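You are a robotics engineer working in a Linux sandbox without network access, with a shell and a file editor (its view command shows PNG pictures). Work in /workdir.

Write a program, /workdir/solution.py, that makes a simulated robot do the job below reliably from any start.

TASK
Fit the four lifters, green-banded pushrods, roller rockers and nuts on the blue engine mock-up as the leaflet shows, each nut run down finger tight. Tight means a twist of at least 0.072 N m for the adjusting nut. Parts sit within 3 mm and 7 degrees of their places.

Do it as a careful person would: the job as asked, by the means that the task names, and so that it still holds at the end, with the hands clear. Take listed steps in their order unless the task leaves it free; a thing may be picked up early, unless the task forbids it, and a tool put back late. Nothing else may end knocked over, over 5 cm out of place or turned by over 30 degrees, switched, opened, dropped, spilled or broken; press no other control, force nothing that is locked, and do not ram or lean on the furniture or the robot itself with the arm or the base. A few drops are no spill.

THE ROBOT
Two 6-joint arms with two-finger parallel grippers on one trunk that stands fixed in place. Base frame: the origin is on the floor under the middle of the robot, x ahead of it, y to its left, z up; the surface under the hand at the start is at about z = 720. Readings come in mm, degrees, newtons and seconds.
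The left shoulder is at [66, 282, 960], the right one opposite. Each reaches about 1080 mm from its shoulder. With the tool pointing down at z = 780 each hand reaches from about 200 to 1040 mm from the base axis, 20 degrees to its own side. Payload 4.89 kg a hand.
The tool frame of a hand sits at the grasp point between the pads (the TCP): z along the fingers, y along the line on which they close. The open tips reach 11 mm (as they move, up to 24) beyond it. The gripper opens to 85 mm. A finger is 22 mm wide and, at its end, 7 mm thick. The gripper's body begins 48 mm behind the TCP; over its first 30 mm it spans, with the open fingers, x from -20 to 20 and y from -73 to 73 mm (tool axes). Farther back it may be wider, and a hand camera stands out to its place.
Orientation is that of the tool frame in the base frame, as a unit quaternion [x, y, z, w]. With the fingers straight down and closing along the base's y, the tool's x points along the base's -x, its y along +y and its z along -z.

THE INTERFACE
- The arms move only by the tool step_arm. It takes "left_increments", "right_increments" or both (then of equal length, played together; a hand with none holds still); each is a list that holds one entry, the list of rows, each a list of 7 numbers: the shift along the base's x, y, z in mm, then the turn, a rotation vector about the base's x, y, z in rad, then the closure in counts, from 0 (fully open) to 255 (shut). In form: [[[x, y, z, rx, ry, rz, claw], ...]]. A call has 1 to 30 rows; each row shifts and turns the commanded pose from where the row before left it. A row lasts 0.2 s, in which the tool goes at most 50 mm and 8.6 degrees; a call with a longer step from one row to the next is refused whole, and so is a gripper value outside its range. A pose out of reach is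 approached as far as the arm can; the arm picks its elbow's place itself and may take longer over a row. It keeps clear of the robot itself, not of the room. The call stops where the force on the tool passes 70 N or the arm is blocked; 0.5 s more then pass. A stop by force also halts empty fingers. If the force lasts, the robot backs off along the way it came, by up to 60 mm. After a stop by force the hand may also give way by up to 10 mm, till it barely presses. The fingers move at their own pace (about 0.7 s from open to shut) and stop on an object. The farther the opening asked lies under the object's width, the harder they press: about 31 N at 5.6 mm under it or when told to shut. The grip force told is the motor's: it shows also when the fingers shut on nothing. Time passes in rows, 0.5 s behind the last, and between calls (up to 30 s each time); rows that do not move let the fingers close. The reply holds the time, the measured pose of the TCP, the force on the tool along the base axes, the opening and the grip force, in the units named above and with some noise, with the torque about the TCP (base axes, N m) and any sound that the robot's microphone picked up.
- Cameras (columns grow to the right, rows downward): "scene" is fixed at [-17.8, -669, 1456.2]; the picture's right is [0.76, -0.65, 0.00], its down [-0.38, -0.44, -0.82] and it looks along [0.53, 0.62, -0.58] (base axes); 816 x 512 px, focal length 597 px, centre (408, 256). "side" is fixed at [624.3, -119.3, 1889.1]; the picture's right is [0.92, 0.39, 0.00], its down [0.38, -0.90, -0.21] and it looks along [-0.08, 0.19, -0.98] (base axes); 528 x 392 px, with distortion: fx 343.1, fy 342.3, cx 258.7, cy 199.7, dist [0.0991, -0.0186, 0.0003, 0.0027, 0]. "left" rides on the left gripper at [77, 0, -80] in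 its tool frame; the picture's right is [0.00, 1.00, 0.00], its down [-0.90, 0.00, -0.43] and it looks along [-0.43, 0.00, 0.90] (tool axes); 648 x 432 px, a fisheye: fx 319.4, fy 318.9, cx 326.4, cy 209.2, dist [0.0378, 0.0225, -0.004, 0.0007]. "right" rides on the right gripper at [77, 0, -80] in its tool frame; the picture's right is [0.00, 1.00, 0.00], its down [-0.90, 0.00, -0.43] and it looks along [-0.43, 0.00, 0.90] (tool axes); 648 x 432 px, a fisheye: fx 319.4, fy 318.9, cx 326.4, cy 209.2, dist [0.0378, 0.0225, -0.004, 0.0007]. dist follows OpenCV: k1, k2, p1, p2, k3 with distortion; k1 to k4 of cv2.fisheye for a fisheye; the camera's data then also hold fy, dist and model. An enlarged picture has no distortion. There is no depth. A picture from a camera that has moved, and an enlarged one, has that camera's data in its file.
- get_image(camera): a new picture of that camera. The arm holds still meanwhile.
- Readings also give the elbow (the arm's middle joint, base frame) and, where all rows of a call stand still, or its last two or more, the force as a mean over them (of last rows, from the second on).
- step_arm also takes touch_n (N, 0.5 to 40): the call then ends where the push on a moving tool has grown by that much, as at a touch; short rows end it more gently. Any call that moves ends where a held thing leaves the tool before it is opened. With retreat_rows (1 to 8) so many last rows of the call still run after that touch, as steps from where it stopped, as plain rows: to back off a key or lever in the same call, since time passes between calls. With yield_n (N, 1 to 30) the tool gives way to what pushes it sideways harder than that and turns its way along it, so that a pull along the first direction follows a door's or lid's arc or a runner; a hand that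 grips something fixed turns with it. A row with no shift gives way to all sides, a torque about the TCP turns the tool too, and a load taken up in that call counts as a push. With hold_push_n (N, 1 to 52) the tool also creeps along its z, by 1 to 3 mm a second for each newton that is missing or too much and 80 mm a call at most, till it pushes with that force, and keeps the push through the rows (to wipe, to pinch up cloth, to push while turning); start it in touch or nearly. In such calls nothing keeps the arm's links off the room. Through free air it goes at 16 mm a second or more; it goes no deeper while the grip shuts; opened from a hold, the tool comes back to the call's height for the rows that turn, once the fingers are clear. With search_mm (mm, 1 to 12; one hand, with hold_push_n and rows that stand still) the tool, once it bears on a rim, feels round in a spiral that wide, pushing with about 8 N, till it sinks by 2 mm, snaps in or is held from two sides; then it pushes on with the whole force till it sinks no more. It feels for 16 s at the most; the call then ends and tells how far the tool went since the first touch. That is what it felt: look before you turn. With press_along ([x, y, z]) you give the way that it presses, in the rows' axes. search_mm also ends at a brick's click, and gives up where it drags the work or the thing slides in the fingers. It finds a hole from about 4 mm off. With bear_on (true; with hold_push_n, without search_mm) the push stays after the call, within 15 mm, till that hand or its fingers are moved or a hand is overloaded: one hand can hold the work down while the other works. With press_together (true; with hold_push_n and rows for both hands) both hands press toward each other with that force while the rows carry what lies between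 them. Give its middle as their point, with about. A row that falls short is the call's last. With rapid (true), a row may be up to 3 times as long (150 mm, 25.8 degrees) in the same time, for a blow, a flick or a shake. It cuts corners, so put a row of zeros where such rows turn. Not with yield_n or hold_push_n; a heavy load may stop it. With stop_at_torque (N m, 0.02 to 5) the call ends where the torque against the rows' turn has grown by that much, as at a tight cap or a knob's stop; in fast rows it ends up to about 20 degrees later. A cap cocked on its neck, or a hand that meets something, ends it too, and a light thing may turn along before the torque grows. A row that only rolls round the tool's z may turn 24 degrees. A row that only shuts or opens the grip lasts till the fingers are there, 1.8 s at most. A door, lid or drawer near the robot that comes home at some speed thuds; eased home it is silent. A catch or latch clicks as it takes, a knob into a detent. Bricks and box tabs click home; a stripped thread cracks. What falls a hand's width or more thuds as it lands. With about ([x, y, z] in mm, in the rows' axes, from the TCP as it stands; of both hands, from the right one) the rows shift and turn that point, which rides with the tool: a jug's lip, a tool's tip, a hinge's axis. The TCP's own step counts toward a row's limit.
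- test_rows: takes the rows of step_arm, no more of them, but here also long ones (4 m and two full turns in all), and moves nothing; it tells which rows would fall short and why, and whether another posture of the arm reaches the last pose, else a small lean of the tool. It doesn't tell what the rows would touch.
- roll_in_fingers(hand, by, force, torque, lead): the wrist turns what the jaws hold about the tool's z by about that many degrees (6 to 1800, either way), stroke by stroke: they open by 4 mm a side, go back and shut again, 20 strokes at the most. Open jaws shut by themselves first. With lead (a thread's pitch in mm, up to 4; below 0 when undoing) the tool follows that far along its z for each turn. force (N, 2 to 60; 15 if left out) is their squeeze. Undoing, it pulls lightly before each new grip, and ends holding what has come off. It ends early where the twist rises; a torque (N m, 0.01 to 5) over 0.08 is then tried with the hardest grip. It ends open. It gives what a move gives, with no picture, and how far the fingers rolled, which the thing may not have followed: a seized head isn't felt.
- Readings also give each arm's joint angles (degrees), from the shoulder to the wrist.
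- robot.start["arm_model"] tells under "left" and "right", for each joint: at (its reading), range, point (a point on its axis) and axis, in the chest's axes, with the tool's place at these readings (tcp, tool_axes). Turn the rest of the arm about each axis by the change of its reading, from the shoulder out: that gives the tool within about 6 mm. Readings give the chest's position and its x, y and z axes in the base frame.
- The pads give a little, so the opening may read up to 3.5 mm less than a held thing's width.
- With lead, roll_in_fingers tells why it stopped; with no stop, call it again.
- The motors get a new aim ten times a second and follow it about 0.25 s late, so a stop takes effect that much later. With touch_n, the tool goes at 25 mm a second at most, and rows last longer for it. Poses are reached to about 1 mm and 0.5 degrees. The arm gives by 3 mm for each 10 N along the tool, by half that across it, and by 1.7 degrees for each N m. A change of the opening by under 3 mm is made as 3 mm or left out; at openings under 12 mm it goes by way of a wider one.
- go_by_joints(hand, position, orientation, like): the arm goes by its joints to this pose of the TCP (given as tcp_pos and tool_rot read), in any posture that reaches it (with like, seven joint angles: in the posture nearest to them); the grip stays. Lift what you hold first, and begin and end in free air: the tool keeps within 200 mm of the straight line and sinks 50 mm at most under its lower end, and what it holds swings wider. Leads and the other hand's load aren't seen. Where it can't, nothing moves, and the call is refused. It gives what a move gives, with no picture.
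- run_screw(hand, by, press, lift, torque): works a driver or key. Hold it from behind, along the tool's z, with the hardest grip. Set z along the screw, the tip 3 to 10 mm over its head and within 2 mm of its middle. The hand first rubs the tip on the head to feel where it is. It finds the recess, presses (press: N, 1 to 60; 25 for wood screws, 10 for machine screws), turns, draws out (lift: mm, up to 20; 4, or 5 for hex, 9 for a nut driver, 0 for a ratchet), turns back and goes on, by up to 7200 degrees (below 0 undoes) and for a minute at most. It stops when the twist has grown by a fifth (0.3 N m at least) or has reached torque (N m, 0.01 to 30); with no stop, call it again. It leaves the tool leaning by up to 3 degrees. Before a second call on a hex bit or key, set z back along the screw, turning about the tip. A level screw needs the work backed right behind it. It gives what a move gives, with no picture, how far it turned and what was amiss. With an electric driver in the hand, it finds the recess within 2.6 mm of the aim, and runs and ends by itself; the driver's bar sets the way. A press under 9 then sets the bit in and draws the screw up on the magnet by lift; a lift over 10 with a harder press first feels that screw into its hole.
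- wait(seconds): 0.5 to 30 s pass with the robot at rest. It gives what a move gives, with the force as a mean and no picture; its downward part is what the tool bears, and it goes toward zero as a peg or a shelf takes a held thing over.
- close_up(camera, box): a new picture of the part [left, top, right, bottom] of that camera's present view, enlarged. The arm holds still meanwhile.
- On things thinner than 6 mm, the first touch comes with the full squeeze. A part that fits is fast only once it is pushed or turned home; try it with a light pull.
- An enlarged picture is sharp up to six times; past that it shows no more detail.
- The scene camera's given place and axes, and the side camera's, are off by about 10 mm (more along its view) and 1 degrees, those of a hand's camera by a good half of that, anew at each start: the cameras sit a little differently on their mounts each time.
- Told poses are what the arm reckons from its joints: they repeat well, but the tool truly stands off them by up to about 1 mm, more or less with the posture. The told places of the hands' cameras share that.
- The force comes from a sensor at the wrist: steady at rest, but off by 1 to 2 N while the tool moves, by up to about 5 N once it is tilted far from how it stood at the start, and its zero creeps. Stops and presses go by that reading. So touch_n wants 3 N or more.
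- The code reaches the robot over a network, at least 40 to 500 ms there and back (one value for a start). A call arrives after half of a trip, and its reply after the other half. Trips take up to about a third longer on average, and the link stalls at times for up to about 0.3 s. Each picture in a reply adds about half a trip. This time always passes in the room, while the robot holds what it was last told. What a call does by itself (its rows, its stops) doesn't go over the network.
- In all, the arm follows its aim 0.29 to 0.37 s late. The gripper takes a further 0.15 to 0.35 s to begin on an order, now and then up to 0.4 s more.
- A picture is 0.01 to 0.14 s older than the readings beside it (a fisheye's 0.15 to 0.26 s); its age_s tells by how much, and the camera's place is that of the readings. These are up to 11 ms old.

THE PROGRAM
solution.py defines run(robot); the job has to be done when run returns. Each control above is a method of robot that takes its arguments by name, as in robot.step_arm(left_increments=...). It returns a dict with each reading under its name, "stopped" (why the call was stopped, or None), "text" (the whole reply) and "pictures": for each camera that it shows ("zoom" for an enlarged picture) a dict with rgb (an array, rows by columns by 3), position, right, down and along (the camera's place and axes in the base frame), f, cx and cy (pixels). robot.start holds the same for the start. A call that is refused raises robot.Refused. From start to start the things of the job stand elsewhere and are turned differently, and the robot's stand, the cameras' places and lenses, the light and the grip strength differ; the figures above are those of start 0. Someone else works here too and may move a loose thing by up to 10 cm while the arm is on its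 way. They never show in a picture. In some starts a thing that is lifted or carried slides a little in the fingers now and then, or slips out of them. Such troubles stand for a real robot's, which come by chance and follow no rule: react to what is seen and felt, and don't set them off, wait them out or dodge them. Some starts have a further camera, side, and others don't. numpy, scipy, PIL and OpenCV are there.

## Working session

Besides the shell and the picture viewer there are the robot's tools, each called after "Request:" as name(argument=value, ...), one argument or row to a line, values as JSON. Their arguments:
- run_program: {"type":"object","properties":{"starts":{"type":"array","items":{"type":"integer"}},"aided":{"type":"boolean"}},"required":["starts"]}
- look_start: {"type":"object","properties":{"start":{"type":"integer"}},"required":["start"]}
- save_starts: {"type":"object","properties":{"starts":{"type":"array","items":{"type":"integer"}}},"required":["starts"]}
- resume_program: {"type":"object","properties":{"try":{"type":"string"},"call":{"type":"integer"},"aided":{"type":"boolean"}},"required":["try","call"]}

Start 0 reads:
clock: 0.0
left_tcp_pos: [539.1, 307.1, 1113.9]
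left_tool_rot: [0.0, 1.0, -0.001, -0.001]
left_ft_force: [0.0, 0.0, 0.0]
left_ft_torque: [0.0, 0.0, 0.0]
left_finger_gap: 85.3
left_gripper_force: 0.0
left_joint angles: [-2.6, -2.3, 0.0, 96.5, 94.1, 89.9, -2.6]
left_elbow: [43.0, 411.9, 1384.9]
right_tcp_pos: [472.4, -43.1, 1152.8]
right_tool_rot: [0.001, 1.0, 0.001, 0.0]
right_ft_force: [0.0, 0.0, 0.0]
right_ft_torque: [0.0, 0.0, 0.0]
right_finger_gap: 85.3
right_gripper_force: 0.0
right_joint angles: [28.5, 6.8, 0.0, 81.4, 88.2, 89.9, 28.6]
right_elbow: [101.0, -390.0, 1382.2]
chest position: [0.2, 0.0, 960.0]
chest axes: [[1.0, 0.0, 0.0], [0.0, 1.0, 0.0], [0.0, 0.0, 1.0]]
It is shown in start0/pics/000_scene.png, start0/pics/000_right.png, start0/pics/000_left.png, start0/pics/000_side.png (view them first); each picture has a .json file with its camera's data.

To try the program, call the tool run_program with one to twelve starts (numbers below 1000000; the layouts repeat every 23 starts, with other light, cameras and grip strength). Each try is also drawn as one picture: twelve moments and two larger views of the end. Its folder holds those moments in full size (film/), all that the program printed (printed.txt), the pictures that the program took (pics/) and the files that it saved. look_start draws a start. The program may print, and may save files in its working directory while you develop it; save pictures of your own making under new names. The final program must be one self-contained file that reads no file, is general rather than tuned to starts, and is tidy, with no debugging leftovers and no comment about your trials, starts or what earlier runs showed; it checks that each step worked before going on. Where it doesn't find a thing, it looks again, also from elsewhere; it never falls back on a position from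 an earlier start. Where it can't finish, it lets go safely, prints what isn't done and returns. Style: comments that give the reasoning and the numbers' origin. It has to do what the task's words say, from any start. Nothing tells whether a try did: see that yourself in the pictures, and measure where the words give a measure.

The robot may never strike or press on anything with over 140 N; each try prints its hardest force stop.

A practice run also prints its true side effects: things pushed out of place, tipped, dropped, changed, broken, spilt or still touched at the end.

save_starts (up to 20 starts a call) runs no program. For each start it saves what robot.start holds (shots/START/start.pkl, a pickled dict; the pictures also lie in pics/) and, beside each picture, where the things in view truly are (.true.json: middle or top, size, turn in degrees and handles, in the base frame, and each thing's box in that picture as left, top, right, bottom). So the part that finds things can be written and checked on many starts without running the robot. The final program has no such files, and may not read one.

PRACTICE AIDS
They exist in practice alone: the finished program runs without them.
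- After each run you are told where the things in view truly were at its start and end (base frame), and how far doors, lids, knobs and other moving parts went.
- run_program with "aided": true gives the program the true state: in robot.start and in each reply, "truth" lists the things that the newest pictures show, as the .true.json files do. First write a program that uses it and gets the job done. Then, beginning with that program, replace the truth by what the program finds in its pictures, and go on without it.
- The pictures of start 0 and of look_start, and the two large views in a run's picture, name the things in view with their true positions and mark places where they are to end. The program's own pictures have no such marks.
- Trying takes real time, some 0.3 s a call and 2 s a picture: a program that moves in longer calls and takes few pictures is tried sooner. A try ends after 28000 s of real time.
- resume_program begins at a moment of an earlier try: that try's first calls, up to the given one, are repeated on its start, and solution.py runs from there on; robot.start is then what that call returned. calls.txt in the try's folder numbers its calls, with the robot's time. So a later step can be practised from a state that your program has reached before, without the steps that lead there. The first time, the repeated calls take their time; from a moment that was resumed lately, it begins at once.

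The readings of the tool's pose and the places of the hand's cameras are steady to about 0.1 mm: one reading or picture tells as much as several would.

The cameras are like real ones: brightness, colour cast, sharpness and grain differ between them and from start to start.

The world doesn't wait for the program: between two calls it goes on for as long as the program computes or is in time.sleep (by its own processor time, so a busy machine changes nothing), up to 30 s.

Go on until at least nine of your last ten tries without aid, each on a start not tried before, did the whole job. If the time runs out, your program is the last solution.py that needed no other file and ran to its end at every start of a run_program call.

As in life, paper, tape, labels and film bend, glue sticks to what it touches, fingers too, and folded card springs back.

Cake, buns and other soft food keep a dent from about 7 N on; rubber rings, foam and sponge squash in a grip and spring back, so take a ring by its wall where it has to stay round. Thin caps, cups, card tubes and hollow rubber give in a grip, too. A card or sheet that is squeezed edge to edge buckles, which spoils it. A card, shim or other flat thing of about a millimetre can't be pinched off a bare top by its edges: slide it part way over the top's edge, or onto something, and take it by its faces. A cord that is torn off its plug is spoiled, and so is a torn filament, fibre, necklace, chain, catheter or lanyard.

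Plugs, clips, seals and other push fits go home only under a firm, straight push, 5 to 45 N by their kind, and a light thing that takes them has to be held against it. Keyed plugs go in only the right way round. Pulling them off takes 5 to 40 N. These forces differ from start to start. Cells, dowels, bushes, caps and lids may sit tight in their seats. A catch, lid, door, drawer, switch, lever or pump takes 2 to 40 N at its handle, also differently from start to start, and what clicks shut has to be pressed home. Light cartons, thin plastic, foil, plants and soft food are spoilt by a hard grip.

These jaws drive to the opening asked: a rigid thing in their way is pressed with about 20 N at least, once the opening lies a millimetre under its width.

```bash
cd /workdir; ls -laR . | head -50; cat start0/pics/*.json; nproc; free -g; python3 -c "import cv2,scipy,numpy;print(cv2.__version__,scipy.__version__,numpy.__version__)"
```

```text
.:
total 16
drwxr-xr-x  4 agent agent 4096 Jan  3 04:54 .
drwxr-xr-x 22 root  root  4096 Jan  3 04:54 ..
drwxr-xr-x  2 agent agent 4096 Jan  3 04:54 pics
drwxr-xr-x  3 agent agent 4096 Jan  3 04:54 start0

./pics:
total 8
drwxr-xr-x 2 agent agent 4096 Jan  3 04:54 .
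drwxr-xr-x 4 agent agent 4096 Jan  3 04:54 ..

./start0:
total 12
drwxr-xr-x 3 agent agent 4096 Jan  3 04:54 .
drwxr-xr-x 4 agent agent 4096 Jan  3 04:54 ..
drwxr-xr-x 2 agent agent 4096 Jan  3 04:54 pics

./start0/pics:
total 1884
drwxr-xr-x 2 agent agent   4096 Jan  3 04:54 .
drwxr-xr-x 3 agent agent   4096 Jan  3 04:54 ..
-rw-r--r-- 1 agent agent    267 Jan  1  1970 000_left.json
-rw-r--r-- 1 agent agent 439738 Jan  1  1970 000_left.png
-rw-r--r-- 1 agent agent    268 Jan  1  1970 000_right.json
-rw-r--r-- 1 agent agent 433373 Jan  1  1970 000_right.png
-rw-r--r-- 1 agent agent    196 Jan  1  1970 000_scene.json
-rw-r--r-- 1 agent agent 673616 Jan  1  1970 000_scene.png
-rw-r--r-- 1 agent agent    274 Jan  1  1970 000_side.json
-rw-r--r-- 1 agent agent 348972 Jan  1  1970 000_side.png
{"position": [462.4, 307.9, 1193.3], "right": [-0.0011, 1.0, -0.0005], "down": [0.9034, 0.0012, 0.4288], "along": [0.4288, -0.0, -0.9034], "f": 319.4, "cx": 326.4, "cy": 209.2, "fy": 318.9, "dist": [0.0378, 0.0225, -0.004, 0.0007], "model": "fisheye", "age_s": 0.257}{"position": [394.8, -43.7, 1232.4], "right": [-0.0001, 1.0, 0.002], "down": [0.9025, -0.0008, 0.4307], "along": [0.4307, 0.0018, -0.9025], "f": 319.4, "cx": 326.4, "cy": 209.2, "fy": 318.9, "dist": [0.0378, 0.0225, -0.004, 0.0007], "model": "fisheye", "age_s": 0.186}{"position": [-17.8, -669.0, 1456.2], "right": [0.7569, -0.6535, 0.0], "down": [-0.3759, -0.4354, -0.818], "along": [0.5346, 0.6191, -0.5752], "f": 597.4, "cx": 408.0, "cy": 256.0, "age_s": 0.051}{"position": [624.3, -119.3, 1889.1], "right": [0.9204, 0.3909, 0.0], "down": [0.3824, -0.9004, -0.2074], "along": [-0.0811, 0.1909, -0.9783], "f": 343.1, "cx": 258.7, "cy": 199.7, "fy": 342.3, "dist": [0.0991, -0.0186, 0.0003, 0.0027, 0], "model": "radial", "age_s": 0.039}2
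               total        used        free      shared  buff/cache   available
Mem:               3           0           3           0           0           3
Swap:              0           0           0
4.12.0 1.16.1 2.3.5
```

View /workdir/start0/pics/000_scene.png

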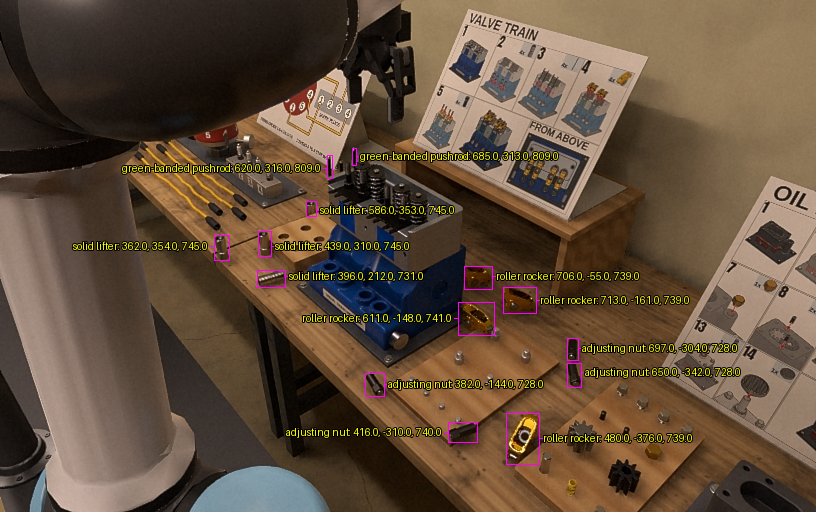

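View /workdir/start0/pics/000_right.png

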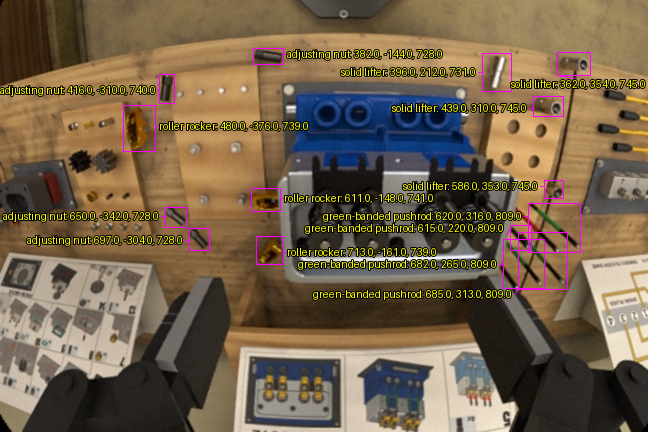

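View /workdir/start0/pics/000_left.png

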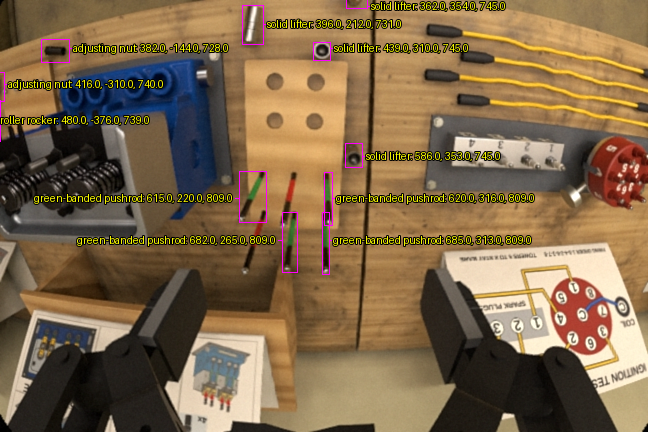

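View /workdir/start0/pics/000_side.png

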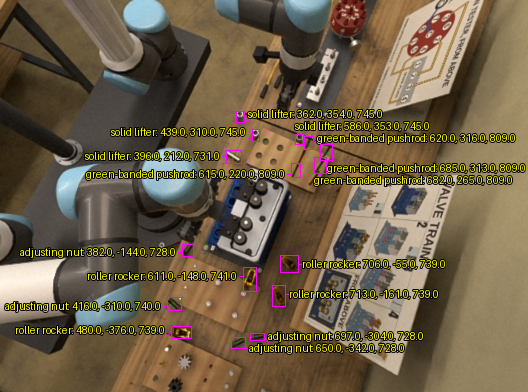

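Request:
save_starts(
  starts=[0,1,2,3,4,5,6,7,8,9,10,11,12,13,14,15,16,17,18,19],
)

```text
shots/0: start.pkl, pics/000_scene.true.json, pics/000_right.true.json, pics/000_left.true.json, pics/000_side.true.json
shots/1: start.pkl, pics/000_scene.true.json, pics/000_right.true.json, pics/000_left.true.json, pics/000_side.true.json
shots/2: start.pkl, pics/000_scene.true.json, pics/000_right.true.json, pics/000_left.true.json, pics/000_side.true.json
shots/3: start.pkl, pics/000_scene.true.json, pics/000_right.true.json, pics/000_left.true.json, pics/000_side.true.json
shots/4: start.pkl, pics/000_scene.true.json, pics/000_right.true.json, pics/000_left.true.json, pics/000_side.true.json
shots/5: start.pkl, pics/000_scene.true.json, pics/000_right.true.json, pics/000_left.true.json, pics/000_side.true.json
shots/6: start.pkl, pics/000_scene.true.json, pics/000_right.true.json, pics/000_left.true.json, pics/000_side.true.json
shots/7: start.pkl, pics/000_scene.true.json, pics/000_right.true.json, pics/000_left.true.json, pics/000_side.true.json
shots/8: start.pkl, pics/000_scene.true.json, pics/000_right.true.json, pics/000_left.true.json, pics/000_side.true.json
shots/9: start.pkl, pics/000_scene.true.json, pics/000_right.true.json, pics/000_left.true.json, pics/000_side.true.json
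shots/10: start.pkl, pics/000_scene.true.json, pics/000_right.true.json, pics/000_left.true.json, pics/000_side.true.json
shots/11: start.pkl, pics/000_scene.true.json, pics/000_right.true.json, pics/000_left.true.json, pics/000_side.true.json
shots/12: start.pkl, pics/000_scene.true.json, pics/000_right.true.json, pics/000_left.true.json, pics/000_side.true.json
shots/13: start.pkl, pics/000_scene.true.json, pics/000_right.true.json, pics/000_left.true.json, pics/000_side.true.json
shots/14: start.pkl, pics/000_scene.true.json, pics/000_right.true.json, pics/000_left.true.json, pics/000_side.true.json
shots/15: start.pkl, pics/000_scene.true.json, pics/000_right.true.json, pics/000_left.true.json, pics/000_side.true.json
shots/16: start.pkl, pics/000_scene.true.json, pics/000_right.true.json, pics/000_left.true.json, pics/000_side.true.json
shots/17: start.pkl, pics/000_scene.true.json, pics/000_right.true.json, pics/000_left.true.json, pics/000_side.true.json
shots/18: start.pkl, pics/000_scene.true.json, pics/000_right.true.json, pics/000_left.true.json, pics/000_side.true.json
shots/19: start.pkl, pics/000_scene.true.json, pics/000_right.true.json, pics/000_left.true.json, pics/000_side.true.json
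```

Request:
save_starts(
  starts=[20,21,22],
)

```text
shots/20: start.pkl, pics/000_scene.true.json, pics/000_right.true.json, pics/000_left.true.json, pics/000_side.true.json
shots/21: start.pkl, pics/000_scene.true.json, pics/000_right.true.json, pics/000_left.true.json, pics/000_side.true.json
shots/22: start.pkl, pics/000_scene.true.json, pics/000_right.true.json, pics/000_left.true.json, pics/000_side.true.json
```

```bash
cd /workdir; ls shots/0 shots/0/pics; cat shots/0/pics/000_right.true.json; echo; python3 -c "
import pickle
s=pickle.load(open('shots/0/start.pkl','rb'))
for k,v in s.items():
    if k!='pictures': print(k,':',v)
for k,v in s['pictures'].items():
    print(k,{a:b for a,b in v.items() if a!='rgb'}, v['rgb'].shape)
"; pip list 2>/dev/null; which gcc g++ cc clang
```

```text
shots/0:
pics
start.pkl

shots/0/pics:
000_left.json
000_left.png
000_left.true.json
000_right.json
000_right.png
000_right.true.json
000_scene.json
000_scene.png
000_scene.true.json
000_side.json
000_side.png
000_side.true.json
{"time_s": 0.0, "things": [{"name": "solid lifter", "centre": [396.0, 212.0, 731.0], "size": [22.0, 22.0, 50.0], "yaw": -102.0, "tilt": 90, "foot_top_z": [716.0, 746.0], "box": [482, 53, 511, 91]}, {"name": "green-banded pushrod", "centre": [620.0, 316.0, 809.0], "size": [8.0, 8.0, 169.0], "yaw": -93.0, "tilt": 2, "foot_top_z": [724.0, 893.0], "box": [528, 203, 580, 252]}, {"name": "roller rocker", "centre": [611.0, -148.0, 741.0], "size": [73.0, 26.0, 46.0], "yaw": 92.0, "tilt": 26, "foot_top_z": [705.0, 778.0], "box": [251, 188, 280, 211]}, {"name": "solid lifter", "centre": [362.0, 354.0, 745.0], "size": [22.0, 22.0, 50.0], "yaw": 62.0, "tilt": 0, "foot_top_z": [720.0, 770.0], "box": [557, 52, 590, 75]}, {"name": "green-banded pushrod", "centre":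 [615.0, 220.0, 809.0], "size": [8.0, 8.0, 169.0], "yaw": -93.0, "tilt": 2, "foot_top_z": [724.0, 893.0], "box": [510, 225, 531, 250]}, {"name": "roller rocker", "centre": [480.0, -376.0, 739.0], "size": [73.0, 26.0, 46.0], "yaw": 15.0, "tilt": 45, "foot_top_z": [697.0, 781.0], "box": [123, 105, 155, 151]}, {"name": "solid lifter", "centre": [586.0, 353.0, 745.0], "size": [22.0, 22.0, 50.0], "yaw": 37.0, "tilt": 0, "foot_top_z": [720.0, 770.0], "box": [544, 180, 563, 198]}, {"name": "green-banded pushrod", "centre": [685.0, 313.0, 809.0], "size": [8.0, 8.0, 169.0], "yaw": -93.0, "tilt": 2, "foot_top_z": [724.0, 893.0], "box": [518, 232, 567, 289]}, {"name": "roller rocker", "centre": [706.0, -55.0, 739.0], "size": [73.0, 26.0, 46.0], "yaw": 163.0, "tilt": 45, "foot_top_z": [697.0, 781.0]}, {"name": "solid lifter", "centre": [439.0, 310.0, 745.0], "size": [22.0, 22.0, 50.0], "yaw": -71.0, "tilt": 0, "foot_top_z": [720.0, 770.0], "box": [533, 96, 563, 116]}, {"name": "green-banded pushrod", "centre": [682.0, 265.0, 809.0], "size": [8.0, 8.0, 169.0], "yaw": -93.0, "tilt": 2, "foot_top_z": [724.0, 893.0], "box": [503, 239, 544, 288]}, {"name": "roller rocker", "centre": [713.0, -161.0, 739.0], "size": [73.0, 26.0, 46.0], "yaw": 137.0, "tilt": 45, "foot_top_z": [697.0, 781.0], "box": [256, 236, 283, 264]}, {"name": "adjusting nut", "centre": [382.0, -144.0, 728.0], "size": [18.0, 16.0, 42.0], "yaw": -13.0, "tilt": 90, "foot_top_z": [720.0, 736.0], "box": [253, 48, 283, 64]}, {"name": "adjusting nut", "centre": [697.0, -304.0, 728.0], "size": [18.0, 16.0, 42.0], "yaw": -57.0, "tilt": 90, "foot_top_z": [720.0, 736.0], "box": [189, 228, 209, 250]}, {"name": "adjusting nut", "centre": [416.0, -310.0, 740.0], "size": [18.0, 16.0, 42.0], "yaw": -107.0, "tilt": 90, "foot_top_z": [732.0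, 748.0], "box": [159, 74, 174, 103]}, {"name": "adjusting nut", "centre": [650.0, -342.0, 728.0], "size": [18.0, 16.0, 42.0], "yaw": -44.0, "tilt": 90, "foot_top_z": [720.0, 736.0], "box": [165, 207, 186, 227]}]}
stopped : None
text : clock: 0.0
left_tcp_pos: [539.1, 307.1, 1113.9]
left_tool_rot: [0.0, 1.0, -0.001, -0.001]
left_ft_force: [0.0, 0.0, 0.0]
left_ft_torque: [0.0, 0.0, 0.0]
left_finger_gap: 85.3
left_gripper_force: 0.0
left_joint angles: [-2.6, -2.3, 0.0, 96.5, 94.1, 89.9, -2.6]
left_elbow: [43.0, 411.9, 1384.9]
right_tcp_pos: [472.4, -43.1, 1152.8]
right_tool_rot: [0.001, 1.0, 0.001, 0.0]
right_ft_force: [0.0, 0.0, 0.0]
right_ft_torque: [0.0, 0.0, 0.0]
right_finger_gap: 85.3
right_gripper_force: 0.0
right_joint angles: [28.5, 6.8, 0.0, 81.4, 88.2, 89.9, 28.6]
right_elbow: [101.0, -390.0, 1382.2]
chest position: [0.2, 0.0, 960.0]
chest axes: [[1.0, 0.0, 0.0], [0.0, 1.0, 0.0], [0.0, 0.0, 1.0]]
clock : 0.0
left_tcp_pos : [539.1, 307.1, 1113.9]
left_tool_rot : [0.0, 1.0, -0.001, -0.001]
left_ft_force : [0.0, 0.0, 0.0]
left_ft_torque : [0.0, 0.0, 0.0]
left_finger_gap : 85.3
left_gripper_force : 0.0
left_joint angles : [-2.6, -2.3, 0.0, 96.5, 94.1, 89.9, -2.6]
left_elbow : [43.0, 411.9, 1384.9]
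right_tcp_pos : [472.4, -43.1, 1152.8]
right_tool_rot : [0.001, 1.0, 0.001, 0.0]
right_ft_force : [0.0, 0.0, 0.0]
right_ft_torque : [0.0, 0.0, 0.0]
right_finger_gap : 85.3
right_gripper_force : 0.0
right_joint angles : [28.5, 6.8, 0.0, 81.4, 88.2, 89.9, 28.6]
right_elbow : [101.0, -390.0, 1382.2]
chest position : [0.2, 0.0, 960.0]
chest axes : [[1.0, 0.0, 0.0], [0.0, 1.0, 0.0], [0.0, 0.0, 1.0]]
arm_model : {'left': {'at': [-2.6, -2.3, 0.0, 96.46, 94.09, 89.95, -2.6], 'range': [[-170.0, 170.0], [-95.0, 112.0], [0.0, 0.0], [2.0, 164.0], [-66.0, 273.0], [-170.0, 170.0], [-175.0, 175.0]], 'point': [[60.0, 420.0, 0.0], [66.3, 282.1, 0.0], [66.3, 282.1, 0.0], [43.3, 412.2, 424.7], [433.9, 430.0, 396.2], [439.6, 303.1, 396.2], [539.4, 307.6, 296.0]], 'axis': [[0.0, 0.0, -1.0], [-0.0454, 0.999, 0.0], [0.0, 0.0, 0.0], [-0.0454, 0.999, 0.0], [0.0454, -0.999, 0.0], [0.999, 0.0454, -0.0013], [0.0013, 0.001, 1.0]], 'slides': [False, False, False, False, False, False, False], 'tcp': [539.2, 307.4, 154.0], 'tool_axes': [[-1.0, 0.0, 0.0013], [0.0, 1.0, -0.001], [-0.0013, -0.001, -1.0]]}, 'right': {'at': [28.52, 6.77, 0.0, 81.37, 88.22, 89.95, 28.58], 'range': [[-170.0, 170.0], [-95.0, 112.0], [0.0, 0.0], [2.0, 164.0], [-66.0, 273.0], [-170.0, 170.0], [-175.0, 175.0]], 'point': [[60.0, -420.0, 0.0], [-5.9, -298.7, 0.0], [-5.9, -298.7, 0.0], [100.7, -389.9, 422.0], [444.9, -202.9, 434.8], [384.3, -91.3, 434.8], [472.3, -43.4, 334.9]], 'axis': [[0.0, 0.0, 1.0], [-0.4774, 0.8787, 0.0], [0.0, 0.0, 0.0], [-0.4774, 0.8787, 0.0], [0.4774, -0.8787, 0.0], [-0.8787, -0.4774, -0.0015], [0.0009, 0.0015, -1.0]], 'slides': [False, False, False, False, False, False, False], 'tcp': [472.4, -43.2, 192.9], 'tool_axes': [[-1.0, 0.001, -0.0009], [0.001, 1.0, 0.0015], [0.0009, 0.0015, -1.0]]}}
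scene {'position': array([ -17.8, -669. , 1456.2]), 'right': array([ 0.7569, -0.6535,  0.    ]), 'down': array([-0.3759, -0.4354, -0.818 ]), 'along': array([ 0.5346,  0.6191, -0.5752]), 'f': 597.4, 'cx': 408.0, 'cy': 256.0, 'age_s': 0.051} (512, 816, 3)
right {'position': array([ 394.8,  -43.7, 1232.4]), 'right': array([-1.e-04,  1.e+00,  2.e-03]), 'down': array([ 9.025e-01, -8.000e-04,  4.307e-01]), 'along': array([ 0.4307,  0.0018, -0.9025]), 'f': 319.4, 'cx': 326.4, 'cy': 209.2, 'fy': 318.9, 'dist': array([ 0.0378,  0.0225, -0.004 ,  0.0007]), 'model': 'fisheye', 'age_s': 0.186} (432, 648, 3)
left {'position': array([ 462.4,  307.9, 1193.3]), 'right': array([-1.1e-03,  1.0e+00, -5.0e-04]), 'down': array([0.9034, 0.0012, 0.4288]), 'along': array([ 0.4288, -0.    , -0.9034]), 'f': 319.4, 'cx': 326.4, 'cy': 209.2, 'fy': 318.9, 'dist': array([ 0.0378,  0.0225, -0.004 ,  0.0007]), 'model': 'fisheye', 'age_s': 0.257} (432, 648, 3)
side {'position': array([ 624.3, -119.3, 1889.1]), 'right': array([0.9204, 0.3909, 0.    ]), 'down': array([ 0.3824, -0.9004, -0.2074]), 'along': array([-0.0811,  0.1909, -0.9783]), 'f': 343.1, 'cx': 258.7, 'cy': 199.7, 'fy': 342.3, 'dist': array([ 0.0991, -0.0186,  0.0003,  0.0027,  0.    ]), 'model': 'radial', 'age_s': 0.039} (392, 528, 3)which: no gcc in (/usr/local/sbin:/usr/local/bin:/usr/sbin:/usr/bin:/sbin:/bin)
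which: no g++ in (/usr/local/sbin:/usr/local/bin:/usr/sbin:/usr/bin:/sbin:/bin)
which: no cc in (/usr/local/sbin:/usr/local/bin:/usr/sbin:/usr/bin:/sbin:/bin)
which: no clang in (/usr/local/sbin:/usr/local/bin:/usr/sbin:/usr/bin:/sbin:/bin)
```

Request:
look_start(
  start=1,
)

```text
clock: 0.0
left_tcp_pos: [459.4, 119.2, 1185.7]
left_tool_rot: [0.0, 1.0, 0.0, 0.0]
left_ft_force: [0.0, 0.0, 0.0]
left_ft_torque: [0.0, 0.0, 0.0]
left_finger_gap: 85.1
left_gripper_force: 0.1
left_joint angles: [21.5, -1.1, 0.0, 84.8, 83.8, 90.0, 21.4]
left_elbow: [50.0, 416.0, 1385.1]
right_tcp_pos: [514.6, -316.4, 1144.7]
right_tool_rot: [0.0, 1.0, 0.0, 0.001]
right_ft_force: [0.0, 0.0, 0.0]
right_ft_torque: [0.0, 0.0, 0.0]
right_finger_gap: 85.1
right_gripper_force: 0.1
right_joint angles: [-3.9, -6.2, 0.0, 95.6, 89.5, 90.0, -3.9]
right_elbow: [15.0, -410.1, 1382.1]
chest position: [-0.2, 0.1, 960.1]
chest axes: [[1.0, 0.0004, 0.0], [-0.0004, 1.0, 0.0], [0.0, 0.0, 1.0]]
pictures: runs/003_start1/pics/000_scene.png, runs/003_start1/pics/000_right.png, runs/003_start1/pics/000_left.png, runs/003_start1/pics/000_side.png
```

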